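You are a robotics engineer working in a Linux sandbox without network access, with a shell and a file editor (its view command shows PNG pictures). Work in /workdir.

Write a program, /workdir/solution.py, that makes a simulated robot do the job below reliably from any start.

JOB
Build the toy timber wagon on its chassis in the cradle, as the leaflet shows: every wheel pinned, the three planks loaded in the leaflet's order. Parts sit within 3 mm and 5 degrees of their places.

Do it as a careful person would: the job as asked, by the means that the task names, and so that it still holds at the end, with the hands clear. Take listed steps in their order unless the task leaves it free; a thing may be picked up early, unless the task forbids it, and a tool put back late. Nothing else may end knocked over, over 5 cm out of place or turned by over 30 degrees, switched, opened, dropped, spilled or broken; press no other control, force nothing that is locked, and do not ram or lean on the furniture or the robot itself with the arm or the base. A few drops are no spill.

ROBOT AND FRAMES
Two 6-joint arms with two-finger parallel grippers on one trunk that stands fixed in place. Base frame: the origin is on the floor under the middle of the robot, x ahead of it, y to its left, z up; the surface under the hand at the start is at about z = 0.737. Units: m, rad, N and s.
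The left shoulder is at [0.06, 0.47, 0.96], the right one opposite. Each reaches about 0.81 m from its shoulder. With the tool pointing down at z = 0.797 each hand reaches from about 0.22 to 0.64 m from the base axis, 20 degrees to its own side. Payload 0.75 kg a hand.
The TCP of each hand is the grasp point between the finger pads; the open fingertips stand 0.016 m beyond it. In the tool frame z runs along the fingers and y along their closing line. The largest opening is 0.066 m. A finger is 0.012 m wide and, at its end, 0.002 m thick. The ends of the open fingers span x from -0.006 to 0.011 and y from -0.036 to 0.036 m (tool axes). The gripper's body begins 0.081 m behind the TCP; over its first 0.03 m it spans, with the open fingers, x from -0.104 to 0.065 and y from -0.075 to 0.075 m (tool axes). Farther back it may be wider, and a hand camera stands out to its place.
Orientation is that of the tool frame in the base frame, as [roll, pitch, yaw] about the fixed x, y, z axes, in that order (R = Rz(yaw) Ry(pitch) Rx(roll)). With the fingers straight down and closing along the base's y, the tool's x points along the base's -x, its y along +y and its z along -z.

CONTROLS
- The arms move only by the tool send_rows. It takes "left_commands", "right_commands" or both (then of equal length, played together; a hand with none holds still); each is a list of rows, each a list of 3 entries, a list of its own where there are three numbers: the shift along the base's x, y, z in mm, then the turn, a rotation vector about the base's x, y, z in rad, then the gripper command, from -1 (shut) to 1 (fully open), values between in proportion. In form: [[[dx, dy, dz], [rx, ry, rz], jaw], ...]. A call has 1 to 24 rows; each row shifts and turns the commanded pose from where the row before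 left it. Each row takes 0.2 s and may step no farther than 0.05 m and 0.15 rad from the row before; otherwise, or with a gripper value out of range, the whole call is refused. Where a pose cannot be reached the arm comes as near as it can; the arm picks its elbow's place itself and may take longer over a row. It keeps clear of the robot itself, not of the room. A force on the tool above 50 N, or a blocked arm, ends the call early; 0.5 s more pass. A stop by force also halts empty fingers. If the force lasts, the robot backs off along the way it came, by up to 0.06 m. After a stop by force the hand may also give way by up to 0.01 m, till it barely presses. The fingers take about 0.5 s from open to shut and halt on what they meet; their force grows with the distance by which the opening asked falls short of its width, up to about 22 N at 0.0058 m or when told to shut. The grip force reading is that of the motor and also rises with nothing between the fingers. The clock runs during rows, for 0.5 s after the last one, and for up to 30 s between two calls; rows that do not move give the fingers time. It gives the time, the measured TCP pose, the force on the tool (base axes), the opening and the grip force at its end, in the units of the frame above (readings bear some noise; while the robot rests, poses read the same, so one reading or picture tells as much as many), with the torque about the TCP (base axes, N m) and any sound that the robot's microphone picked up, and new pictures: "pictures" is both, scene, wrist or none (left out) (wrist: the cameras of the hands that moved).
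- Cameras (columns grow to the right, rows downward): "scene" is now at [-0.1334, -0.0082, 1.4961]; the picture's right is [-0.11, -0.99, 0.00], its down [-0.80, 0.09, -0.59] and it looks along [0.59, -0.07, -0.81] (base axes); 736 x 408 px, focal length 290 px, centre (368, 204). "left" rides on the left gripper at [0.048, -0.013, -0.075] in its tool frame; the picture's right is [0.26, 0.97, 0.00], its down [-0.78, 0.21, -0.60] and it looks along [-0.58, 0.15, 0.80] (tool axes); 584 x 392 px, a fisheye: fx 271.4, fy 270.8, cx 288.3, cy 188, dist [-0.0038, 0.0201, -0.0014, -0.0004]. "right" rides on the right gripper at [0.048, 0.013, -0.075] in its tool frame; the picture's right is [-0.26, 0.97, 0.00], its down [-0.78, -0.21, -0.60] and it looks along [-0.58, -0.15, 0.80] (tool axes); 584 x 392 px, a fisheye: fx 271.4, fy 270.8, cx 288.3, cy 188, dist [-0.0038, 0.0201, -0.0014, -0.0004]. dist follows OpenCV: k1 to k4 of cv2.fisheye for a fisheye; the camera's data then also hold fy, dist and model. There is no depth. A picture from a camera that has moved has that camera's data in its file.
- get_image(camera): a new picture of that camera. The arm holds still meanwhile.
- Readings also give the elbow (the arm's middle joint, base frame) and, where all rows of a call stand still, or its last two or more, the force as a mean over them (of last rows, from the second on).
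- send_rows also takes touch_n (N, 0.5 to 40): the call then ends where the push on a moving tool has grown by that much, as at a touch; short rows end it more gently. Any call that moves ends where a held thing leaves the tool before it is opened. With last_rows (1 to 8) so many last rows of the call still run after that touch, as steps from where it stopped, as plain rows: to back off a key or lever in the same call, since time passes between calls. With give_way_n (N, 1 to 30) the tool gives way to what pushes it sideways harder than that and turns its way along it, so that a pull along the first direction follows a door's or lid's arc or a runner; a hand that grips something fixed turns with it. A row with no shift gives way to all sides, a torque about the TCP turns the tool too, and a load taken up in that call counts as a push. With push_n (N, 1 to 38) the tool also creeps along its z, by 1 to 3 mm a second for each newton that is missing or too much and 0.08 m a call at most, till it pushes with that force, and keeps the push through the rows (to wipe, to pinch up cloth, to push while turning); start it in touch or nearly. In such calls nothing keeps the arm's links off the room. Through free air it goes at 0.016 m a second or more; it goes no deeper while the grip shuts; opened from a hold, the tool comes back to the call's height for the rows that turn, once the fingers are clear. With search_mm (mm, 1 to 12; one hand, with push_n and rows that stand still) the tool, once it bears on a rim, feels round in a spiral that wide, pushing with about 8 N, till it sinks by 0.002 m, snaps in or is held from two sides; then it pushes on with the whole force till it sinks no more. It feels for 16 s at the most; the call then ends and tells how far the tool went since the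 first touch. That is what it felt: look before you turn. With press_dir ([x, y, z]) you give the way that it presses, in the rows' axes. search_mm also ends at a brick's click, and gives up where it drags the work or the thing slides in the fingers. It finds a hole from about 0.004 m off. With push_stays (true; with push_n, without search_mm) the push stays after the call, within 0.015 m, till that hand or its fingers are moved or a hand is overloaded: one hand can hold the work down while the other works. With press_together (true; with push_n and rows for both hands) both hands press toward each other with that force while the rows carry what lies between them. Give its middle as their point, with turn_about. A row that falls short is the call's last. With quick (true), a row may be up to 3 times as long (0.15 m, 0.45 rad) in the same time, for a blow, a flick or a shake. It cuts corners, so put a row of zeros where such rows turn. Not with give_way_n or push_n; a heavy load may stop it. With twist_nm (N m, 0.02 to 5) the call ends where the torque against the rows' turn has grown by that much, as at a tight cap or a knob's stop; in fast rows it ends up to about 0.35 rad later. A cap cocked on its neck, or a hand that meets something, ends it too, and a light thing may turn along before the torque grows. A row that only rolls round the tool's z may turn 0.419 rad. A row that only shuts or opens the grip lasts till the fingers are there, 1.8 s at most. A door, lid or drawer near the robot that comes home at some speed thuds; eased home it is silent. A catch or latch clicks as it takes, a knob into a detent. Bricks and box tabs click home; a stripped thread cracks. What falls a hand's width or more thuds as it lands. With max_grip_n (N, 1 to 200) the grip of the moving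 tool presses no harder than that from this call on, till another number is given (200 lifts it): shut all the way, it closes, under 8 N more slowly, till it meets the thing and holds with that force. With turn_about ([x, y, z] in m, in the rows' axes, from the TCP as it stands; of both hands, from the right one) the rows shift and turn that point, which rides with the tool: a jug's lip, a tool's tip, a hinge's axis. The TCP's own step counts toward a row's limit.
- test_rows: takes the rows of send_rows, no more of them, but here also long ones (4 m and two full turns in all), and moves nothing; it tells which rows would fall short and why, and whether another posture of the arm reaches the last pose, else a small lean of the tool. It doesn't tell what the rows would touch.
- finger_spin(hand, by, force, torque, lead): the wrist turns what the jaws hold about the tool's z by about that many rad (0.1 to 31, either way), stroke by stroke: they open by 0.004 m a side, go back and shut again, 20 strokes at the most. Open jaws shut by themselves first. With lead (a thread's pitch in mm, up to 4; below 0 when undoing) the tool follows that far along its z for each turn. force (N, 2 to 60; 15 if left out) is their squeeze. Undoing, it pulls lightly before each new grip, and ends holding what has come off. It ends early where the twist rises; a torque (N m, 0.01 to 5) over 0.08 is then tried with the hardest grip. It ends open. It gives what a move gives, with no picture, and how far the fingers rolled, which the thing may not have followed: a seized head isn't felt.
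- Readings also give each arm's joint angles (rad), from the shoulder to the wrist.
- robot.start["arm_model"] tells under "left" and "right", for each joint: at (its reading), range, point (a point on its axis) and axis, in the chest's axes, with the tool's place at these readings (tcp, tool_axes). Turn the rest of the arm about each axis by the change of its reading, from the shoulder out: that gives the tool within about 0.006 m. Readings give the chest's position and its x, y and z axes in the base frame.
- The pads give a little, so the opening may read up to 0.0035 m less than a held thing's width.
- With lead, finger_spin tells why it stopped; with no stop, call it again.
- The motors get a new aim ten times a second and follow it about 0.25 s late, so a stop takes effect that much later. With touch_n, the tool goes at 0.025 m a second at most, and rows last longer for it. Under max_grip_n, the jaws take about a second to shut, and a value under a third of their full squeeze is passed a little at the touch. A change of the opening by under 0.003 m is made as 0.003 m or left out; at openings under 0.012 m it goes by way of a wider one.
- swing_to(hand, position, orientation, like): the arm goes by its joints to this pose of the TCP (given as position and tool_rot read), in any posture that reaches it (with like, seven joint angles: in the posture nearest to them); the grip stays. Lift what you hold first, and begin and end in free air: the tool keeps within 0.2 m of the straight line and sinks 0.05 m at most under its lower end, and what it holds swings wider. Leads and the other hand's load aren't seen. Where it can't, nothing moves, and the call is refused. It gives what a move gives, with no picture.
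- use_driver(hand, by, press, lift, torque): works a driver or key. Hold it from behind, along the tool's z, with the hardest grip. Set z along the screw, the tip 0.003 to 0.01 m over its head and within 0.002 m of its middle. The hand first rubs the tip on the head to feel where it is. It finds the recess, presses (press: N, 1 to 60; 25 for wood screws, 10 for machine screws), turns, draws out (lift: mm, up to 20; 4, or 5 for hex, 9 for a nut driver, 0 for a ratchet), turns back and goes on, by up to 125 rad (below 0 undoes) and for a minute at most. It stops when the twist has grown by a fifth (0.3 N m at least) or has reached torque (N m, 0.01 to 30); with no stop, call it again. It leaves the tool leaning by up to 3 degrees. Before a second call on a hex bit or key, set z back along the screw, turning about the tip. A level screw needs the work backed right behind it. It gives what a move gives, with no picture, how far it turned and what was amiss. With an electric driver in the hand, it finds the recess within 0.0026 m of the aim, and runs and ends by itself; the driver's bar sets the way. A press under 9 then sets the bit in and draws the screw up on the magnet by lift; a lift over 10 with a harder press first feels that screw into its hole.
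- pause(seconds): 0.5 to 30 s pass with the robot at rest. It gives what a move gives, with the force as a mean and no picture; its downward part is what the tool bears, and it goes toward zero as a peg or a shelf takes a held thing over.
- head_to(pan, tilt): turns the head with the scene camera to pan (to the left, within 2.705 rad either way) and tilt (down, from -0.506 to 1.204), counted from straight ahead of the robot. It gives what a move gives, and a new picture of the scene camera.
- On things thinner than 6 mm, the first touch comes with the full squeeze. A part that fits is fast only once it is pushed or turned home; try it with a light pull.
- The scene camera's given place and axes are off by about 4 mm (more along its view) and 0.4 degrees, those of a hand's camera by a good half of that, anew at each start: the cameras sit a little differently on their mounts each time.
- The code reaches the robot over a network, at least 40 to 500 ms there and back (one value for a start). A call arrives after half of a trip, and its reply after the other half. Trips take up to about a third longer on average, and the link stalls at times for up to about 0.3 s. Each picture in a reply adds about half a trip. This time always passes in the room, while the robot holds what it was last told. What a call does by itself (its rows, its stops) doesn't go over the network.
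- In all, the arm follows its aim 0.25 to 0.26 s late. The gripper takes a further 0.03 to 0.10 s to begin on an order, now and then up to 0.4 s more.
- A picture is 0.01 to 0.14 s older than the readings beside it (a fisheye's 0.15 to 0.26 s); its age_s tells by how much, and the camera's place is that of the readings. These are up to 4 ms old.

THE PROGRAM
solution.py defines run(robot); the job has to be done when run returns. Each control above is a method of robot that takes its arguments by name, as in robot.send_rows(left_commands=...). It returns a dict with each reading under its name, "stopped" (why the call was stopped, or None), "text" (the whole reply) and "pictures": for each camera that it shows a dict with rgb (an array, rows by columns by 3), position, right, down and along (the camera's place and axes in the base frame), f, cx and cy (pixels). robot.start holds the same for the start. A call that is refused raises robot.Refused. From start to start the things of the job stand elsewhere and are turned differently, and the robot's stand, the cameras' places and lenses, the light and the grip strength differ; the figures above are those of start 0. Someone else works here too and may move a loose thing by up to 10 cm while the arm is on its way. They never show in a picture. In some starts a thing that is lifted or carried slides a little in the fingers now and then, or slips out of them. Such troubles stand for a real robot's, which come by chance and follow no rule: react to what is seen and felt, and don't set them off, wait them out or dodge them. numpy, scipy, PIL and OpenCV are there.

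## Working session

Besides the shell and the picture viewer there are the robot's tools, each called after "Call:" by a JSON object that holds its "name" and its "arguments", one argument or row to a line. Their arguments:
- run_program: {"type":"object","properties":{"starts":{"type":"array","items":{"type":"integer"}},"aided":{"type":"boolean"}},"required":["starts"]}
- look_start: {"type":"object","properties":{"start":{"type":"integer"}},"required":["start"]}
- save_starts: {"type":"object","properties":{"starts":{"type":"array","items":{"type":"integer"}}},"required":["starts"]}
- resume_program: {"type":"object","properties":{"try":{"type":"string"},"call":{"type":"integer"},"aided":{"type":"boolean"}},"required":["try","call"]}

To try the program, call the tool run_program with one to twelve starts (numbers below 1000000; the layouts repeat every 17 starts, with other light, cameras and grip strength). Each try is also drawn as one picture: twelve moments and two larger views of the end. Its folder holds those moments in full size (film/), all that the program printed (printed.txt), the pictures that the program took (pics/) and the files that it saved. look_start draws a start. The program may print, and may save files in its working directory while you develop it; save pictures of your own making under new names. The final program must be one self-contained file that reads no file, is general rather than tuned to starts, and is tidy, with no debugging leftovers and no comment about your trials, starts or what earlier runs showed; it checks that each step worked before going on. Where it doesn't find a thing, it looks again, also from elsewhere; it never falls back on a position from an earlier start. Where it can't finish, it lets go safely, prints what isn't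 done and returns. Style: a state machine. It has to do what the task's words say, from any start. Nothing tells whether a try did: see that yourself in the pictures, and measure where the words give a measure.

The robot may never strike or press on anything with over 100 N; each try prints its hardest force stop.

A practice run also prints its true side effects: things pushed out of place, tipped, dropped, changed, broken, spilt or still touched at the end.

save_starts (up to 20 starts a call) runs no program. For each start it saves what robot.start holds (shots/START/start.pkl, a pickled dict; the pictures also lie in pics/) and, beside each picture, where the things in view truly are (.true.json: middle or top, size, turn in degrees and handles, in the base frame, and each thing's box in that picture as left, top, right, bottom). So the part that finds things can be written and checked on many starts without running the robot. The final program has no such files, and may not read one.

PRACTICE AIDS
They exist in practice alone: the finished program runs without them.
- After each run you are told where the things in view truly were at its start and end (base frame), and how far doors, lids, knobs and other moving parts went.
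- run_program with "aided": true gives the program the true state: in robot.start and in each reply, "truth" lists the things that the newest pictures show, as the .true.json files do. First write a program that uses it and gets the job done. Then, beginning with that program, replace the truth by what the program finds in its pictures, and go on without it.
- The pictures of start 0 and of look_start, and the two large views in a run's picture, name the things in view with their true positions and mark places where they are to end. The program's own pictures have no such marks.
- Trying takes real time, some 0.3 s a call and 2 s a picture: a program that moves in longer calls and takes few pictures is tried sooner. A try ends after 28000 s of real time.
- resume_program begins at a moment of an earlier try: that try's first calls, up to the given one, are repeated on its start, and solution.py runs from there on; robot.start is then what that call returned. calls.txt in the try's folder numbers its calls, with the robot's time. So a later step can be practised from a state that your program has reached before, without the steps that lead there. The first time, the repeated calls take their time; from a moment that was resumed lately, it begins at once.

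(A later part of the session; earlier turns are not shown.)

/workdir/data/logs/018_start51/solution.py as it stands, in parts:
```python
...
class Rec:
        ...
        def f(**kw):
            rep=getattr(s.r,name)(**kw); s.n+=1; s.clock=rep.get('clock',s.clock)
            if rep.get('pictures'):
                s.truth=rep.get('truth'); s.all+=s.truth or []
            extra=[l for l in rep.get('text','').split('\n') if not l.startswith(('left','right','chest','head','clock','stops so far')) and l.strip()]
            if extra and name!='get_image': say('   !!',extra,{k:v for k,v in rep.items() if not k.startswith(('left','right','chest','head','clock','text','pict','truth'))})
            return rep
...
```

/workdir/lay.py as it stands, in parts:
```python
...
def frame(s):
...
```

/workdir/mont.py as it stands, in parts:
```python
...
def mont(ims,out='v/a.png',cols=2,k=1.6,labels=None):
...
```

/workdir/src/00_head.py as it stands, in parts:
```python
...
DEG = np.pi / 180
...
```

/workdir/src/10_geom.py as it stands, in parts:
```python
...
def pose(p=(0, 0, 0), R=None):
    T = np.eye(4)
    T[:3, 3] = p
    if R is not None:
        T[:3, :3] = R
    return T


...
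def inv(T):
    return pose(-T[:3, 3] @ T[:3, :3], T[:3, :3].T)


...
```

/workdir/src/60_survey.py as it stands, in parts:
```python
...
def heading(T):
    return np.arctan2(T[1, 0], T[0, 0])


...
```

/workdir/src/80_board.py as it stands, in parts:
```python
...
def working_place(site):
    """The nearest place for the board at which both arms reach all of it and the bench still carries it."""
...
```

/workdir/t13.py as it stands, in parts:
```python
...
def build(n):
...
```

Call:
{"name": "run_program", "arguments": {
  "starts": [110,111,112,113,114,115,116,117,118,119]
}}

```text
start 110: the program ran to its end; ended at 1422 s after 662 calls; force stops 0; side effects: none; picture: runs/019_start110/film.png
truly, at the start (base frame, m): small wheel middle [0.494, 0.145, 0.78], turned -10.0 degrees; linchpin middle [0.342, -0.331, 0.758], turned 85.0 degrees; small wheel middle [0.428, -0.23, 0.78], turned -10.0 degrees; linchpin middle [0.463, -0.203, 0.758], turned 98.0 degrees; large wheel middle [0.586, 0.128, 0.788], turned -10.0 degrees; linchpin middle [0.379, -0.314, 0.758], turned -91.0 degrees; large wheel middle [0.519, -0.247, 0.788], turned -10.0 degrees; linchpin middle [0.371, -0.061, 0.759], turned 150.0 degrees; wagon bolster middle [0.362, -0.245, 0.762], turned 76.0 degrees; wagon bolster middle [0.495, -0.168, 0.762], turned 2.0 degrees; wagon stake middle [0.392, -0.352, 0.791], turned -100.0 degrees; wagon stake middle [0.433, -0.359, 0.791], turned -100.0 degrees; wagon stake middle [0.474, -0.366, 0.791], turned -100.0 degrees; wagon stake middle [0.516, -0.373, 0.791], turned -100.0 degrees; dark toy plank middle [0.554, 0.214, 0.766], turned -100.0 degrees; pale toy plank middle [0.566, 0.286, 0.766], turned -100.0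 degrees
truly, at the end (base frame, m): small wheel middle [0.528, -0.003, 0.781], turned 170.0 degrees; small wheel middle [0.509, -0.106, 0.781], turned -10.0 degrees; linchpin middle [0.63, -0.148, 0.794], turned 170.0 degrees; large wheel middle [0.652, -0.026, 0.789], turned -10.0 degrees; large wheel middle [0.634, -0.128, 0.789], turned -10.0 degrees; linchpin middle [0.505, -0.126, 0.787], turned -126.0 degrees; wagon bolster middle [0.519, -0.054, 0.823], turned -100.0 degrees; wagon bolster middle [0.643, -0.077, 0.823], turned -99.0 degrees; wagon stake middle [0.514, -0.08, 0.848], turned -41.0 degrees; wagon stake middle [0.524, -0.028, 0.848], turned -25.0 degrees; wagon stake middle [0.639, -0.103, 0.848], turned -16.0 degrees; wagon stake middle [0.647, -0.05, 0.848], turned -171.0 degrees; dark toy plank middle [0.582, -0.065, 0.838], turned 80.0 degrees; pale toy plank middle [0.581, -0.065, 0.849], turned 79.0 degrees; reddish toy plank middle [0.581, -0.064, 0.86], turned 80.0 degrees
Setback: the linchpin does not show in the fingers
The wagon is built.

start 111: the program ran to its end; ended at 7783 s after 2758 calls; force stops 0; side effects: wagon pin2 on the floor; picture: runs/019_start111/film.png
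truly, at the start (base frame, m): small wheel middle [0.363, 0.237, 0.779], turned 15.0 degrees; linchpin middle [0.397, -0.029, 0.755], turned -168.0 degrees; small wheel middle [0.463, -0.146, 0.779], turned 15.0 degrees; large wheel middle [0.456, 0.261, 0.787], turned -120.0 degrees; linchpin middle [0.369, -0.106, 0.755], turned 12.0 degrees; large wheel middle [0.557, -0.121, 0.787], turned -120.0 degrees; wagon bolster middle [0.334, 0.152, 0.76], turned 134.0 degrees; wagon bolster middle [0.469, -0.078, 0.76], turned 169.0 degrees; wagon stake middle [0.482, -0.276, 0.79], turned -75.0 degrees; wagon stake middle [0.524, -0.265, 0.79], turned -75.0 degrees; wagon stake middle [0.566, -0.254, 0.79], turned -75.0 degrees; wagon stake middle [0.608, -0.243, 0.79], turned -75.0 degrees; dark toy plank middle [0.389, 0.328, 0.764], turned -75.0 degrees; pale toy plank middle [0.37, 0.401, 0.764], turned -75.0 degrees; reddish toy plank middle [0.54, 0.348, 0.764], turned 15.0 degrees; wagon chassis middle [0.52, 0.074, 0.797], turned -75.0 degrees
truly, at the end (base frame, m): small wheel middle [0.311, 0.093, 0.764], turned -48.0 degrees; linchpin middle [0.435, 0.019, 0.756], turned -143.0 degrees; small wheel middle [0.296, 0.263, 0.767], turned -153.0 degrees; linchpin middle [0.603, -0.143, 0.756], turned -177.0 degrees; large wheel middle [0.39, 0.285, 0.772], turned -59.0 degrees; linchpin middle [0.283, -0.216, 0.004], turned 61.0 degrees; large wheel middle [0.499, -0.125, 0.787], turned 14.0 degrees; linchpin middle [0.606, -0.071, 0.756], turned 45.0 degrees; wagon bolster middle [0.281, 0.167, 0.76], turned 160.0 degrees; wagon bolster middle [0.355, -0.097, 0.76], turned -75.0 degrees; wagon stake middle [0.424, -0.279, 0.79], turned -79.0 degrees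; wagon stake middle [0.466, -0.268, 0.79], turned -80.0 degrees; wagon stake middle [0.508, -0.257, 0.79], turned -80.0 degrees; wagon stake middle [0.55, -0.246, 0.79], turned -81.0 degrees; dark toy plank middle [0.328, 0.324, 0.764], turned -75.0 degrees; pale toy plank middle [0.308, 0.396, 0.764], turned -75.0 degrees
Setback: the rear left wheel is not home
Setback: the large wheel is not where it was
Setback: the fingers did not close on the small wheel
Setback: the small wheel is not where it was
Setback: the front right wheel is not home
Setback: the small wheel is not where it was
Setback: the small wheel is not where it was
Setback: the small wheel is not where it was
Setback: the small wheel is not where it was
Setback: the small wheel is not where it was
Setback: the small wheel is not where it was
Setback: the fingers did not close on the small wheel
Setback: no hold on the jig is within reach
Setback: no hold on the jig is within reach
Setback: no hold on the jig is within reach
Setback: no hold on the jig is within reach
Setback: no hold on the jig is within reach
Not done: front right wheel, front left wheel, rear right wheel, rear left wheel, rear right linchpin, front right linchpin, rear left linchpin, front left linchpin, rear bolster, front bolster, rear left stake, rear right stake, front left stake, front right stake, dark plank, pale plank, reddish plank

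start 112: the program did not end by itself; ended at 9317 s after 2613 calls; force stops 0; side effects: wagon chassis tipped; wagon board tipped; wagon chassis on the floor; wagon wheel1 on the floor; wagon pin1 on the floor; wagon pin2 on the floor; picture: runs/019_start112/film.png
truly, at the start (base frame, m): small wheel middle [0.434, 0.127, 0.773], turned 3.0 degrees; linchpin middle [0.667, -0.195, 0.75], turned -136.0 degrees; small wheel middle [0.456, -0.269, 0.773], turned 3.0 degrees; linchpin middle [0.393, -0.363, 0.75], turned -99.0 degrees; large wheel middle [0.531, 0.132, 0.781], turned 3.0 degrees; large wheel middle [0.552, -0.264, 0.781], turned 3.0 degrees; wagon bolster middle [0.42, 0.051, 0.754], turned -7.0 degrees; wagon bolster middle [0.389, -0.227, 0.754], turned -80.0 degrees; wagon stake middle [0.448, -0.4, 0.784], turned -87.0 degrees; wagon stake middle [0.492, -0.398, 0.784], turned -87.0 degrees; wagon stake middle [0.535, -0.396, 0.784], turned -87.0 degrees; wagon stake middle [0.579, -0.393, 0.784], turned -87.0 degrees; dark toy plank middle [0.478, 0.212, 0.758], turned -87.0 degrees; pale toy plank middle [0.474, 0.287, 0.758], turned -87.0 degrees; reddish toy plank middle [0.631, 0.201, 0.758], turned 3.0 degrees; wagon chassis middle [0.556, -0.065, 0.792], turned -87.0 degrees
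truly, at the end (base frame, m): 
Setback: stopped in row 6 (right hand): the arm was blocked; the commanded pose is now the measured one
Setback: stopped in row 7 (right hand): the arm was blocked; the commanded pose is now the measured one
Setback: stopped in row 6 (right hand): the arm was blocked; the commanded pose is now the measured one
Setback: stopped in row 9 (right hand): the arm was blocked; the commanded pose is now the measured one
Setback: stopped in row 13 (right hand): the arm was blocked; the commanded pose is now the measured one
Setback: stopped in row 4 (right hand): the held thing left the tool; the commanded pose is now the measured one

start 113: the program ran to its end; ended at 1351 s after 612 calls; force stops 0; side effects: none; picture: runs/019_start113/film.png
truly, at the start (base frame, m): small wheel middle [0.403, 0.15, 0.78], turned -171.0 degrees; linchpin middle [0.596, -0.335, 0.757], turned -175.0 degrees; small wheel middle [0.443, -0.245, 0.78], turned -171.0 degrees; linchpin middle [0.464, -0.447, 0.757], turned 78.0 degrees; large wheel middle [0.499, 0.16, 0.788], turned 6.0 degrees; linchpin middle [0.638, -0.268, 0.757], turned -135.0 degrees; large wheel middle [0.54, -0.235, 0.788], turned 6.0 degrees; linchpin middle [0.502, -0.422, 0.757], turned -69.0 degrees; wagon bolster middle [0.366, -0.255, 0.761], turned -93.0 degrees; wagon bolster middle [0.679, -0.217, 0.761], turned 112.0 degrees; wagon stake middle [0.442, -0.377, 0.791], turned -84.0 degrees; wagon stake middle [0.486, -0.373, 0.791], turned -84.0 degrees; wagon stake middle [0.529, -0.368, 0.791], turned -84.0 degrees; wagon stake middle [0.573, -0.364, 0.791], turned -84.0 degrees; dark toy plank middle [0.442, 0.237, 0.765], turned -84.0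 degrees; pale toy plank middle [0.435, 0.312, 0.765], turned -84.0 degrees
truly, at the end (base frame, m): small wheel middle [0.478, 0.012, 0.782], turned 6.0 degrees; linchpin middle [0.476, 0.033, 0.787], turned -50.0 degrees; small wheel middle [0.489, -0.096, 0.782], turned 6.0 degrees; linchpin middle [0.491, -0.117, 0.787], turned -114.0 degrees; large wheel middle [0.609, 0.025, 0.789], turned 6.0 degrees; linchpin middle [0.623, -0.104, 0.795], turned 139.0 degrees; large wheel middle [0.62, -0.083, 0.789], turned 6.0 degrees; wagon bolster middle [0.615, -0.028, 0.825], turned -82.0 degrees; wagon bolster middle [0.484, -0.042, 0.825], turned -85.0 degrees; wagon stake middle [0.486, -0.069, 0.851], turned 0.0 degrees; wagon stake middle [0.482, -0.014, 0.851], turned -96.0 degrees; wagon stake middle [0.619, -0.056, 0.851], turned 1.0 degrees; wagon stake middle [0.611, -0.001, 0.851], turned 30.0 degrees; dark toy plank middle [0.55, -0.035, 0.84], turned 95.0 degrees; pale toy plank middle [0.55, -0.035, 0.852], turned 96.0 degrees; reddish toy plank middle [0.55, -0.034, 0.864], turned 96.0 degrees
Setback: the bolster does not show in the fingers
The wagon is built.

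start 114: the program ran to its end; ended at 1277 s after 591 calls; force stops 0; side effects: none; picture: runs/019_start114/film.png
truly, at the start (base frame, m): small wheel middle [0.418, 0.246, 0.778], turned -171.0 degrees; linchpin middle [0.365, -0.1, 0.755], turned -5.0 degrees; small wheel middle [0.401, -0.141, 0.778], turned -171.0 degrees; linchpin middle [0.329, -0.193, 0.755], turned 95.0 degrees; large wheel middle [0.512, 0.242, 0.785], turned -3.0 degrees; linchpin middle [0.577, -0.318, 0.755], turned -45.0 degrees; large wheel middle [0.496, -0.145, 0.785], turned -3.0 degrees; linchpin middle [0.481, -0.342, 0.755], turned 56.0 degrees; wagon bolster middle [0.356, 0.138, 0.759], turned -56.0 degrees; wagon bolster middle [0.445, 0.194, 0.759], turned -174.0 degrees; wagon stake middle [0.381, -0.268, 0.788], turned -92.0 degrees; wagon stake middle [0.424, -0.27, 0.788], turned -92.0 degrees; wagon stake middle [0.466, -0.272, 0.788], turned -92.0 degrees; wagon stake middle [0.509, -0.273, 0.788], turned -92.0 degrees; dark toy plank middle [0.469, 0.325, 0.763], turned -92.0 degrees; pale toy plank middle [0.472, 0.398, 0.763], turned -92.0 degrees
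truly, at the end (base frame, m): small wheel middle [0.471, 0.103, 0.779], turned 177.0 degrees; linchpin middle [0.472, 0.123, 0.785], turned -22.0 degrees; small wheel middle [0.467, -0.004, 0.779], turned -2.0 degrees; large wheel middle [0.599, 0.098, 0.787], turned -2.0 degrees; linchpin middle [0.594, -0.03, 0.792], turned -145.0 degrees; large wheel middle [0.595, -0.009, 0.786], turned -2.0 degrees; linchpin middle [0.466, -0.025, 0.784], turned 126.0 degrees; wagon bolster middle [0.469, 0.049, 0.821], turned 86.0 degrees; wagon bolster middle [0.598, 0.045, 0.821], turned 87.0 degrees; wagon stake middle [0.467, 0.022, 0.846], turned -152.0 degrees; wagon stake middle [0.471, 0.076, 0.846], turned -127.0 degrees; wagon stake middle [0.597, 0.018, 0.846], turned -164.0 degrees; wagon stake middle [0.599, 0.071, 0.846], turned -149.0 degrees; dark toy plank middle [0.533, 0.047, 0.836], turned 88.0 degrees; pale toy plank middle [0.533, 0.047, 0.847], turned 88.0 degrees; reddish toy plank middle [0.535, 0.047, 0.859], turned 88.0 degrees
The wagon is built.

start 115: the program ran to its end; ended at 2031 s after 903 calls; force stops 0; side effects: none; picture: runs/019_start115/film.png
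truly, at the start (base frame, m): small wheel middle [0.399, 0.289, 0.787], turned -44.0 degrees; linchpin middle [0.553, -0.199, 0.763], turned -78.0 degrees; small wheel middle [0.436, -0.116, 0.787], turned -44.0 degrees; linchpin middle [0.346, 0.084, 0.763], turned 116.0 degrees; large wheel middle [0.498, 0.298, 0.795], turned -119.0 degrees; linchpin middle [0.41, -0.295, 0.763], turned -119.0 degrees; large wheel middle [0.535, -0.107, 0.795], turned -119.0 degrees; linchpin middle [0.565, -0.013, 0.763], turned 81.0 degrees; wagon bolster middle [0.333, 0.165, 0.768], turned 111.0 degrees; wagon bolster middle [0.369, -0.016, 0.768], turned 158.0 degrees; wagon stake middle [0.433, -0.251, 0.798], turned -85.0 degrees; wagon stake middle [0.478, -0.247, 0.798], turned -85.0 degrees; wagon stake middle [0.522, -0.243, 0.798], turned -85.0 degrees; wagon stake middle [0.567, -0.239, 0.798], turned -85.0 degrees; dark toy plank middle [0.441, 0.378, 0.772], turned -85.0 degrees; pale toy plank middle [0.434, 0.455, 0.772], turned -85.0 degrees
truly, at the end (base frame, m): small wheel middle [0.473, 0.151, 0.788], turned -174.0 degrees; linchpin middle [0.471, 0.171, 0.794], turned 29.0 degrees; small wheel middle [0.485, 0.037, 0.788], turned 6.0 degrees; large wheel middle [0.607, 0.164, 0.796], turned 6.0 degrees; large wheel middle [0.619, 0.052, 0.796], turned 6.0 degrees; wagon bolster middle [0.479, 0.094, 0.833], turned -82.0 degrees; wagon bolster middle [0.613, 0.108, 0.833], turned 96.0 degrees; wagon stake middle [0.482, 0.066, 0.859], turned -112.0 degrees; wagon stake middle [0.475, 0.122, 0.859], turned -179.0 degrees; dark toy plank middle [0.548, 0.102, 0.848], turned 96.0 degrees; pale toy plank middle [0.546, 0.101, 0.86], turned 96.0 degrees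; reddish toy plank middle [0.547, 0.1, 0.872], turned 96.0 degrees; plywood panel middle [0.579, -0.782, 0.818], turned -83.0 degrees
truly, parts that move: rules drawer slides from 0 (shut) to 328 (open) mm: 0 at the start, 0 to 0 on the way, 0 at the end; veneer press platen slides from 0 (shut) to 50 (open) mm: 0 at the start, 0 to 0 on the way, 0 at the end
Setback: the fingers did not close on the linchpin
Setback: the fingers did not close on the linchpin
Setback: the fingers did not close on the linchpin
Setback: the rear left stake does not go in
Setback: the front left stake does not go in
Setback: the front left stake does not go in
The wagon is built.

start 116: the program ran to its end; ended at 1435 s after 644 calls; force stops 0; side effects: none; picture: runs/019_start116/film.png
truly, at the start (base frame, m): small wheel middle [0.394, 0.161, 0.774], turned -3.0 degrees; linchpin middle [0.471, -0.281, 0.75], turned -19.0 degrees; small wheel middle [0.371, -0.239, 0.774], turned -3.0 degrees; linchpin middle [0.544, -0.183, 0.75], turned 6.0 degrees; large wheel middle [0.492, 0.156, 0.782], turned -169.0 degrees; linchpin middle [0.478, -0.412, 0.75], turned -10.0 degrees; large wheel middle [0.469, -0.244, 0.782], turned -169.0 degrees; linchpin middle [0.516, -0.422, 0.75], turned 116.0 degrees; wagon bolster middle [0.435, -0.167, 0.755], turned -11.0 degrees; wagon bolster middle [0.322, -0.044, 0.755], turned -150.0 degrees; wagon stake middle [0.349, -0.369, 0.785], turned -93.0 degrees; wagon stake middle [0.393, -0.372, 0.785], turned -93.0 degrees; wagon stake middle [0.437, -0.374, 0.785], turned -93.0 degrees; wagon stake middle [0.481, -0.377, 0.785], turned -93.0 degrees; dark toy plank middle [0.448, 0.241, 0.759], turned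 -93.0 degrees; pale toy plank middle [0.452, 0.317, 0.759], turned -93.0 degrees
truly, at the end (base frame, m): small wheel middle [0.446, 0.01, 0.775], turned -3.0 degrees; linchpin middle [0.447, 0.031, 0.781], turned 8.0 degrees; small wheel middle [0.44, -0.102, 0.775], turned -3.0 degrees; linchpin middle [0.571, -0.129, 0.789], turned 169.0 degrees; large wheel middle [0.578, 0.002, 0.783], turned -3.0 degrees; linchpin middle [0.439, -0.121, 0.781], turned 122.0 degrees; large wheel middle [0.573, -0.107, 0.783], turned -3.0 degrees; wagon bolster middle [0.576, -0.053, 0.819], turned 87.0 degrees; wagon bolster middle [0.443, -0.045, 0.819], turned -93.0 degrees; wagon stake middle [0.441, -0.073, 0.845], turned -152.0 degrees; wagon stake middle [0.445, -0.017, 0.845], turned -127.0 degrees; wagon stake middle [0.574, -0.08, 0.845], turned -129.0 degrees; wagon stake middle [0.577, -0.025, 0.845], turned -175.0 degrees; dark toy plank middle [0.511, -0.048, 0.834], turned 87.0 degrees; pale toy plank middle [0.509, -0.048, 0.846], turned 87.0 degrees; reddish toy plank middle [0.509, -0.05, 0.858], turned 87.0 degrees
The wagon is built.

start 117: the program ran to its end; ended at 1530 s after 726 calls; force stops 0; side effects: none; picture: runs/019_start117/film.png
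truly, at the start (base frame, m): small wheel middle [0.52, 0.155, 0.783], turned -1.0 degrees; linchpin middle [0.453, -0.257, 0.759], turned -42.0 degrees; small wheel middle [0.511, -0.25, 0.783], turned -1.0 degrees; linchpin middle [0.734, -0.294, 0.759], turned 124.0 degrees; large wheel middle [0.618, 0.152, 0.791], turned -116.0 degrees; large wheel middle [0.61, -0.252, 0.791], turned -116.0 degrees; linchpin middle [0.459, -0.22, 0.759], turned -76.0 degrees; wagon bolster middle [0.464, 0.044, 0.763], turned 111.0 degrees; wagon bolster middle [0.468, -0.184, 0.763], turned -173.0 degrees; wagon stake middle [0.493, -0.383, 0.794], turned -91.0 degrees; wagon stake middle [0.537, -0.384, 0.794], turned -91.0 degrees; wagon stake middle [0.582, -0.385, 0.794], turned -91.0 degrees; wagon stake middle [0.626, -0.386, 0.794], turned -91.0 degrees; dark toy plank middle [0.571, 0.237, 0.767], turned -91.0 degrees; pale toy plank middle [0.573, 0.314, 0.767], turned -91.0 degrees; reddish toy plank middle [0.725, 0.214, 0.767], turned -1.0 degrees
truly, at the end (base frame, m): small wheel middle [0.577, 0.005, 0.784], turned -1.0 degrees; linchpin middle [0.575, -0.128, 0.79], turned -138.0 degrees; small wheel middle [0.575, -0.106, 0.784], turned -1.0 degrees; linchpin middle [0.578, 0.026, 0.79], turned -46.0 degrees; large wheel middle [0.711, 0.002, 0.792], turned -1.0 degrees; large wheel middle [0.709, -0.109, 0.792], turned -1.0 degrees; wagon bolster middle [0.71, -0.053, 0.828], turned 90.0 degrees; wagon bolster middle [0.576, -0.05, 0.828], turned 88.0 degrees; wagon stake middle [0.575, -0.078, 0.855], turned -126.0 degrees; wagon stake middle [0.577, -0.022, 0.855], turned -115.0 degrees; dark toy plank middle [0.642, -0.051, 0.844], turned -91.0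 degrees; pale toy plank middle [0.643, -0.051, 0.856], turned 89.0 degrees; reddish toy plank middle [0.643, -0.052, 0.867], turned 88.0 degrees
Setback: stopped in row 7 (left hand): the held thing left the tool; the commanded pose is now the measured one
Setback: stopped in row 7 (left hand): the held thing left the tool; the commanded pose is now the measured one
Setback: stopped in row 16 (left hand): the held thing left the tool; the commanded pose is now the measured one
Setback: stopped in row 10 (left hand): the held thing left the tool; the commanded pose is now the measured one
Setback: stopped in row 8 (left hand): the held thing left the tool; the commanded pose is now the measured one
The wagon is built.

start 118: the program ran to its end; ended at 1482 s after 629 calls; force stops 0; side effects: none; picture: runs/019_start118/film.png
truly, at the start (base frame, m): small wheel middle [0.3, 0.28, 0.775], turned 14.0 degrees; small wheel middle [0.395, -0.102, 0.775], turned 14.0 degrees; linchpin middle [0.602, -0.159, 0.752], turned -123.0 degrees; large wheel middle [0.394, 0.303, 0.783], turned 14.0 degrees; large wheel middle [0.488, -0.079, 0.783], turned 14.0 degrees; linchpin middle [0.445, -0.121, 0.752], turned 85.0 degrees; wagon bolster middle [0.281, 0.198, 0.756], turned -77.0 degrees; wagon bolster middle [0.611, -0.071, 0.756], turned -113.0 degrees; wagon stake middle [0.412, -0.232, 0.786], turned -76.0 degrees; wagon stake middle [0.454, -0.221, 0.786], turned -76.0 degrees; wagon stake middle [0.496, -0.211, 0.786], turned -76.0 degrees; wagon stake middle [0.538, -0.201, 0.786], turned -76.0 degrees; dark toy plank middle [0.327, 0.371, 0.76], turned -76.0 degrees; pale toy plank middle [0.309, 0.444, 0.76], turned -76.0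 degrees; reddish toy plank middle [0.479, 0.389, 0.76], turned 14.0 degrees; wagon chassis middle [0.455, 0.116, 0.794], turned -76.0 degrees
truly, at the end (base frame, m): small wheel middle [0.394, 0.157, 0.777], turned 13.0 degrees; small wheel middle [0.419, 0.051, 0.777], turned 13.0 degrees; large wheel middle [0.521, 0.187, 0.784], turned 13.0 degrees; large wheel middle [0.546, 0.082, 0.784], turned 13.0 degrees; linchpin middle [0.389, 0.177, 0.782], turned -42.0 degrees; wagon bolster middle [0.534, 0.134, 0.819], turned 103.0 degrees; wagon bolster middle [0.406, 0.104, 0.819], turned -77.0 degrees; wagon stake middle [0.413, 0.077, 0.845], turned 8.0 degrees; wagon stake middle [0.4, 0.131, 0.845], turned 31.0 degrees; wagon stake middle [0.539, 0.107, 0.845], turned 45.0 degrees; wagon stake middle [0.528, 0.16, 0.845], turned 32.0 degrees; dark toy plank middle [0.471, 0.119, 0.835], turned 104.0 degrees; pale toy plank middle [0.47, 0.118, 0.846], turned 104.0 degrees; reddish toy plank middle [0.47, 0.118, 0.858], turned -76.0 degrees; plywood panel middle [0.636, -0.746, 0.807], turned -74.0 degrees
The wagon is built.

start 119: the program ran to its end; ended at 1434 s after 676 calls; force stops 0; side effects: none; picture: runs/019_start119/film.png
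truly, at the start (base frame, m): small wheel middle [0.488, 0.114, 0.776], turned -143.0 degrees; linchpin middle [0.501, -0.325, 0.769], turned 81.0 degrees; small wheel middle [0.446, -0.269, 0.776], turned -143.0 degrees; linchpin middle [0.393, -0.13, 0.754], turned 161.0 degrees; large wheel middle [0.582, 0.103, 0.784], turned -6.0 degrees; large wheel middle [0.539, -0.279, 0.784], turned -6.0 degrees; linchpin middle [0.641, -0.293, 0.754], turned 96.0 degrees; wagon bolster middle [0.428, -0.036, 0.758], turned 102.0 degrees; wagon bolster middle [0.433, 0.056, 0.758], turned -21.0 degrees; wagon stake middle [0.417, -0.393, 0.787], turned -96.0 degrees; wagon stake middle [0.459, -0.398, 0.787], turned -96.0 degrees; wagon stake middle [0.501, -0.403, 0.787], turned -96.0 degrees; dark toy plank middle [0.544, 0.188, 0.762], turned -96.0 degrees; pale toy plank middle [0.552, 0.261, 0.762], turned -96.0 degrees; reddish toy plank middle [0.688, 0.153, 0.762], turned -6.0 degrees; wagon chassis middle [0.574, -0.09, 0.795], turned -96.0 degrees
truly, at the end (base frame, m): small wheel middle [0.53, -0.032, 0.778], turned -6.0 degrees; linchpin middle [0.516, -0.157, 0.783], turned 180.0 degrees; small wheel middle [0.519, -0.137, 0.778], turned -6.0 degrees; large wheel middle [0.657, -0.045, 0.785], turned -6.0 degrees; large wheel middle [0.646, -0.151, 0.785], turned -6.0 degrees; wagon bolster middle [0.652, -0.098, 0.819], turned 83.0 degrees; wagon bolster middle [0.525, -0.084, 0.819], turned 83.0 degrees; wagon stake middle [0.522, -0.111, 0.845], turned -148.0 degrees; wagon stake middle [0.528, -0.058, 0.845], turned -132.0 degrees; wagon stake middle [0.655, -0.072, 0.845], turned 178.0 degrees; dark toy plank middle [0.589, -0.092, 0.834],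 turned 84.0 degrees; pale toy plank middle [0.589, -0.091, 0.846], turned 84.0 degrees; reddish toy plank middle [0.589, -0.091, 0.857], turned -96.0 degrees
Setback: the linchpin is not where it was
Setback: stopped in row 10 (left hand): the held thing left the tool; the commanded pose is now the measured one
Setback: stopped in row 14 (left hand): the held thing left the tool; the commanded pose is now the measured one
The wagon is built.
```

```bash
cd /workdir; for d in runs/019_*; do mkdir -p data/logs/$(basename $d); cp -r $d/* data/logs/$(basename $d)/; done; ls runs/019_start112 runs/019_start112/film; ls runs/019_start112/pics | wc -l; ls runs/019_start112/pics | grep png | head -70 | paste -sd' '; head -130 runs/019_start112/calls.txt | awk '{print $1":"substr($4,1,2)($5?"!":"")}' | paste -sd' '
```

```text
runs/019_start112:
calls.txt
film
film.png
pics
printed.txt
solution.py

runs/019_start112/film:
00_0s.png
01_117s.png
02_340s.png
03_932s.png
04_1437s.png
05_2189s.png
06_3152s.png
07_3873s.png
08_4768s.png
09_6175s.png
10_7600s.png
11_9317s.png
2170
000_left.png 000_right.png 000_scene.png 003_scene.png 006_right.png 008_right.png 013_right.png 016_right.png 019_right.png 022_right.png 027_left.png 029_left.png 033_left.png 036_left.png 039_left.png 042_left.png 045_left.png 052_right.png 056_right.png 058_right.png 062_right.png 064_right.png 069_right.png 072_right.png 075_right.png 078_right.png 080_right.png 084_right.png 086_right.png 088_right.png 092_right.png 095_right.png 1000_right.png 1005_left.png 1007_left.png 100_right.png 1011_right.png 1016_left.png 1018_left.png 1023_right.png 1025_right.png 1027_right.png 1029_right.png 1031_right.png 1033_right.png 1035_right.png 1037_right.png 1039_right.png 103_right.png 1041_right.png 1043_right.png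 1045_right.png 1048_right.png 1050_right.png 1054_right.png 1056_right.png 1058_right.png 1060_right.png 1062_right.png 1064_right.png 1066_right.png 1068_right.png 1071_right.png 1073_right.png 1075_right.png 1077_right.png 1079_right.png 1081_right.png 1084_left.png 1086_left.png
1:sw 2:sw 3:ge 4:se 5:ge 6:se 7:ge 8:se 9:se 10:ge 11:se 12:ge 13:se 14:ge 15:se 16:ge 17:se 18:se 19:ge 20:se 21:ge 22:se 23:ge 24:se 25:ge 26:se 27:ge 28:se 29:ge 30:se 31:ge 32:se 33:se 34:se 35:se 36:ge 37:se 38:se 39:ge 40:se 41:ge 42:se 43:se 44:ge 45:se 46:ge 47:se 48:se 49:se 50:ge 51:se 52:ge 53:se 54:se 55:ge 56:se 57:ge 58:se 59:ge 60:se 61:se 62:ge 63:se 64:ge 65:se 66:ge 67:se 68:se 69:ge 70:se 71:se 72:ge 73:se 74:se 75:se 76:ge 77:se 78:ge 79:se 80:se 81:se 82:se 83:ge 84:se 85:ge 86:se 87:se 88:se 89:se 90:se 91:se 92:se 93:se 94:ge 95:se 96:se 97:ge 98:se 99:se 100:se 101:se 102:se 103:ge 104:se 105:se 106:se 107:se 108:ge 109:se 110:ge 111:se 112:ge 113:se 114:ge 115:se 116:se 117:se 118:ge 119:se 120:ge 121:se 122:se 123:se 124:se 125:se 126:ge 127:se 128:se 129:se 130:se
```

View /workdir/runs/019_start112/film.png

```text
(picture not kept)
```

```bash
cd /workdir; cat mont.py | head -30; python3 - <<'E'
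import glob
F=sorted(glob.glob('/workdir/runs/019_start112/pics/*.png'),key=lambda f:int(f.split('/')[-1].split('_')[0]))
print(*[f.split('/')[-1][:5] for f in F if 100<int(f.split('/')[-1].split('_')[0])<330])
E
sed -n 140,290p runs/019_start112/calls.txt | awk '{print $1":"int($2)substr($4,1,2)($5?"!":"")}' | paste -sd' '
```

```text
import cv2,sys,numpy as np
def mont(ims,out='v/a.png',cols=2,k=1.6,labels=None):
    o=[]
    for i,a in enumerate(ims):
        a=cv2.resize(np.ascontiguousarray(a),None,fx=k,fy=k,interpolation=cv2.INTER_CUBIC if k>=1 else cv2.INTER_AREA)
        if labels: cv2.putText(a,str(labels[i]),(5,18),0,0.55,(0,255,255),2)
        o.append(a)
    h=max(a.shape[0] for a in o); w=max(a.shape[1] for a in o)
    o=[np.pad(a,((0,h-a.shape[0]),(0,w-a.shape[1]),(0,0))) for a in o]
    while len(o)%cols: o.append(o[0]*0)
    cv2.imwrite(out,np.vstack([np.hstack(o[i:i+cols]) for i in range(0,len(o),cols)]))
if __name__=='__main__':
    cols=int(sys.argv[1]);k=float(sys.argv[2]);fs=sys.argv[3:]
    mont([cv2.imread(f) if 'scene' in f or 'film' in f else cv2.imread(f)[::-1,::-1] for f in fs],cols=cols,k=k,labels=[f.split('/')[-1] for f in fs])
103_r 108_l 111_l 121_r 125_l 131_l 137_r 139_r 142_r 144_r 148_r 151_r 157_r 173_l 175_l 177_l 180_l 183_r 187_l 190_r 195_l 200_r 202_r 205_r 207_r 209_r 211_r 213_r 215_r 219_l 221_l 223_l 225_l 228_l 230_l 234_r 237_r 239_r 244_l 246_l 249_l 251_l 253_l 255_l 257_l 260_l 262_l 266_r 268_r 271_r 273_r 275_r 277_r 282_l 288_r 293_l 295_l 298_l 300_l 304_r 306_r 309_r 311_r 313_r 315_r 317_r 319_r 321_r 323_r 326_r 328_r
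140:385ge 141:389se 142:389ge 143:394se 144:394ge 145:399se 146:399ge 147:406se 148:412se 149:412ge 150:419se 151:424se 152:424ge 153:430se 154:435se 155:436ge 156:442se 157:445se 158:449se 159:449ge 160:454se 161:457se 162:461se 163:464se 164:464ge 165:469se 166:469ge 167:472se 168:473ge 169:476se 170:476ge 171:479se 172:480ge 173:484se 174:485ge 175:491se 176:491ge 177:494se 178:495ge 179:501se 180:505se 181:505ge 182:511se 183:512ge 184:518se 185:519ge 186:524se 187:524ge 188:530se 189:530ge 190:537se 191:537ge 192:548se 193:551se 194:555se 195:555ge 196:559se 197:559ge 198:564se 199:564ge 200:569se 201:573se 202:576se 203:580se 204:580ge 205:586se 206:586ge 207:591se 208:591ge 209:596se 210:596ge 211:604se 212:605ge 213:613se 214:613ge 215:621se 216:622ge 217:627se 218:627ge 219:632se 220:632ge 221:645se 222:648se 223:651se 224:652ge 225:656se 226:656ge 227:662se 228:662ge 229:667se 230:667ge 231:673se 232:673ge 233:677se 234:678ge 235:683se 236:688se 237:691se 238:694se 239:695ge 240:701se 241:705se 242:708se 243:712se 244:712ge 245:718se 246:721se 247:725se 248:729se 249:729ge 250:733se 251:734ge 252:743se 253:743ge 254:748se 255:748ge 256:755se 257:759se 258:762se 259:763ge 260:772se 261:772ge 262:784se 263:784ge 264:788se 265:789ge 266:797se 267:797ge 268:801se 269:802ge 270:807se 271:808ge 272:812se 273:812ge 274:817se 275:817ge 276:822se 277:822ge 278:828se 279:828ge 280:832se 281:833ge 282:838se 283:838ge 284:842se 285:843ge 286:848se 287:848ge 288:852se 289:852ge 290:858se
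```

```bash
cd /workdir && cat > pm.sh <<'E'
#!/bin/bash
# pm.sh run cols k n...
r=$1; c=$2; k=$3; shift 3; F=""; for n in "$@"; do F="$F $(ls /workdir/data/logs/$r/pics/$(printf %03d $n)_*.png)"; done; cd /workdir; python3 mont.py $c $k $F
E
chmod +x pm.sh; ./pm.sh 019_start112 4 0.62 121 137 139 142 144 148 151 157 173 175 177 183
```

```text
(no output)
```

View /workdir/v/a.png

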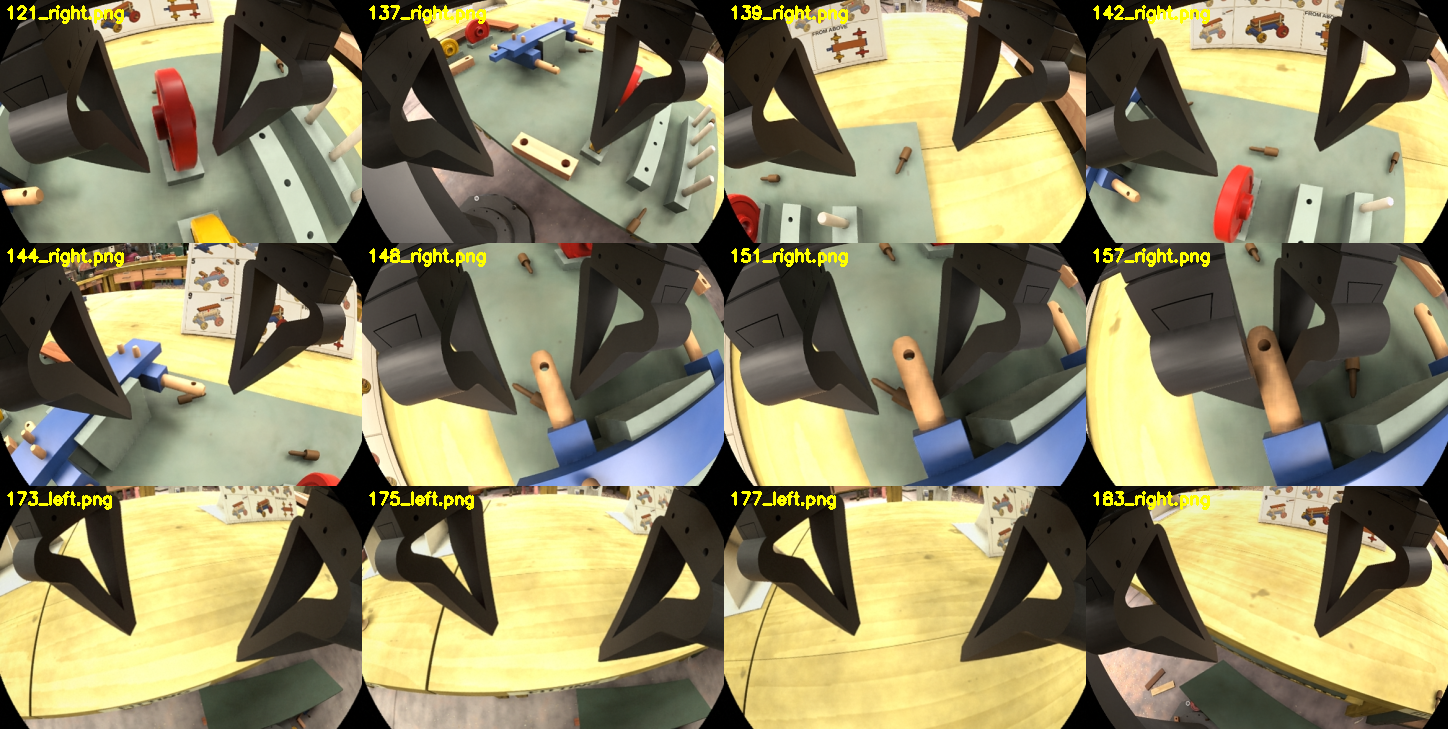

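```bash
cd /workdir && python3 - <<'E'
import glob
F=sorted(glob.glob('/workdir/runs/019_start111/pics/*.png'),key=lambda f:int(f.split('/')[-1].split('_')[0]))
print(*[f.split('/')[-1][:5] for f in F if 60<int(f.split('/')[-1].split('_')[0])<420])
E
ls runs/019_start111/film | paste -sd' '; python3 mont.py 4 0.5 runs/019_start111/film/0[1-8]*
```

```text
063_l 068_r 071_r 074_r 078_r 081_r 084_r 087_r 091_r 098_l 104_r 110_l 113_l 115_l 117_l 119_l 124_r 126_r 129_r 132_r 134_r 139_l 141_l 143_l 148_r 153_l 156_r 160_l 163_r 166_r 168_r 171_l 175_r 178_l 182_r 186_l 188_l 191_l 194_r 197_l 201_r 203_r 205_r 208_l 212_l 214_l 217_l 219_l 221_l 226_r 228_r 230_r 233_l 238_r 242_l 247_r 249_r 251_r 254_l 257_r 261_l 264_r 266_r 268_r 271_l 275_r 278_l 281_r 284_l 289_r 291_r 295_l 297_l 305_r 308_l 314_r 318_l 324_r 328_r 330_r 344_r 349_l 351_l 353_l 355_l 361_r 363_r 365_r 368_r 374_l 376_l 382_r 384_r 389_l 394_r 397_r 399_r 403_r 407_r 412_r 414_r 417_r 419_r
00_0s.png 01_127s.png 02_349s.png 03_833s.png 04_1291s.png 05_1966s.png 06_2694s.png 07_3496s.png 08_4305s.png 09_5296s.png 10_6512s.png 11_7783s.png
```

View /workdir/v/a.png

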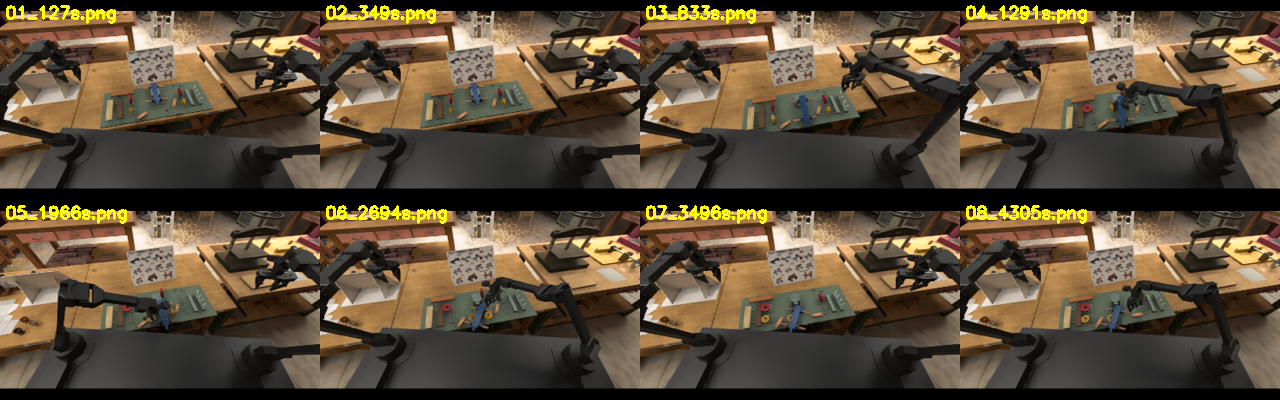

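```bash
cd /workdir && python3 - <<'E'
import sys; sys.argv=['x']
from t13 import *
for n in (9,10):
    b=build(n); print([(p.name[:3],p.pose[:3,3].round().tolist()) for p in b.site.parts if not p.kind.berths], b.site.frame[:3,3], heading(b.site.frame)/DEG, (inv(b.site.frame)@working_place(b.site))[:2,3])
import glob
F=sorted(glob.glob('/workdir/runs/019_start111/pics/*.png'),key=lambda f:int(f.split('/')[-1].split('_')[0]))
print(*[f.split('/')[-1][:5] for f in F if 419<int(f.split('/')[-1].split('_')[0])<560])
E
./pm.sh 019_start111 4 0.55 344 368 403 419
```

```text
[('bol', [-146.0, 123.0, 10.0]), ('bol', [-74.0, -134.0, 10.0]), ('lin', [-178.0, -145.0, 5.0]), ('lin', [-130.0, -59.0, 5.0]), ('lin', [122.0, -182.0, 5.0]), ('lin', [103.0, -234.0, 5.0])] [506.5  70.5 750. ] 14.703055511473151 [-78.169 -16.19 ]
[('bol', [-161.0, -153.0, 10.0]), ('bol', [-115.0, 123.0, 10.0]), ('lin', [-173.0, -287.0, 5.0]), ('lin', [69.0, -216.0, 5.0]), ('lin', [94.0, -399.0, 5.0]), ('lin', [112.0, -128.0, 5.0])] [541.5 -66.  744. ] 3.0355691250555683 [-102.061   86.526]
422_r 430_l 432_l 436_l 439_l 442_l 444_l 447_l 453_r 455_r 459_r 463_r 466_r 468_r 471_r 474_r 476_r 481_l 483_l 487_l 491_l 494_l 496_l 499_l 502_l 504_l 507_l 509_l 511_l 513_l 517_r 519_r 522_r 524_r 529_l 532_l 536_l 539_l 541_l 545_l 547_l 549_l 552_r 556_l
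```

View /workdir/v/a.png

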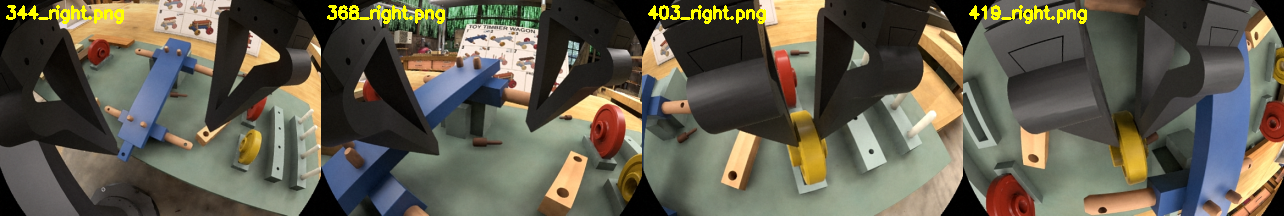

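```bash
cd /workdir && ls runs/019_start111/pics | grep png | head -22 | paste -sd' '; ./pm.sh 019_start111 4 0.62 68 74 78 87 91 104 297 305 308 314 324 328
```

```text
000_left.png 000_right.png 000_scene.png 003_scene.png 006_right.png 008_right.png 012_right.png 016_right.png 019_right.png 021_right.png 025_left.png 028_left.png 031_left.png 034_left.png 037_left.png 040_left.png 046_left.png 054_right.png 060_left.png 063_left.png 068_right.png 071_right.png
```

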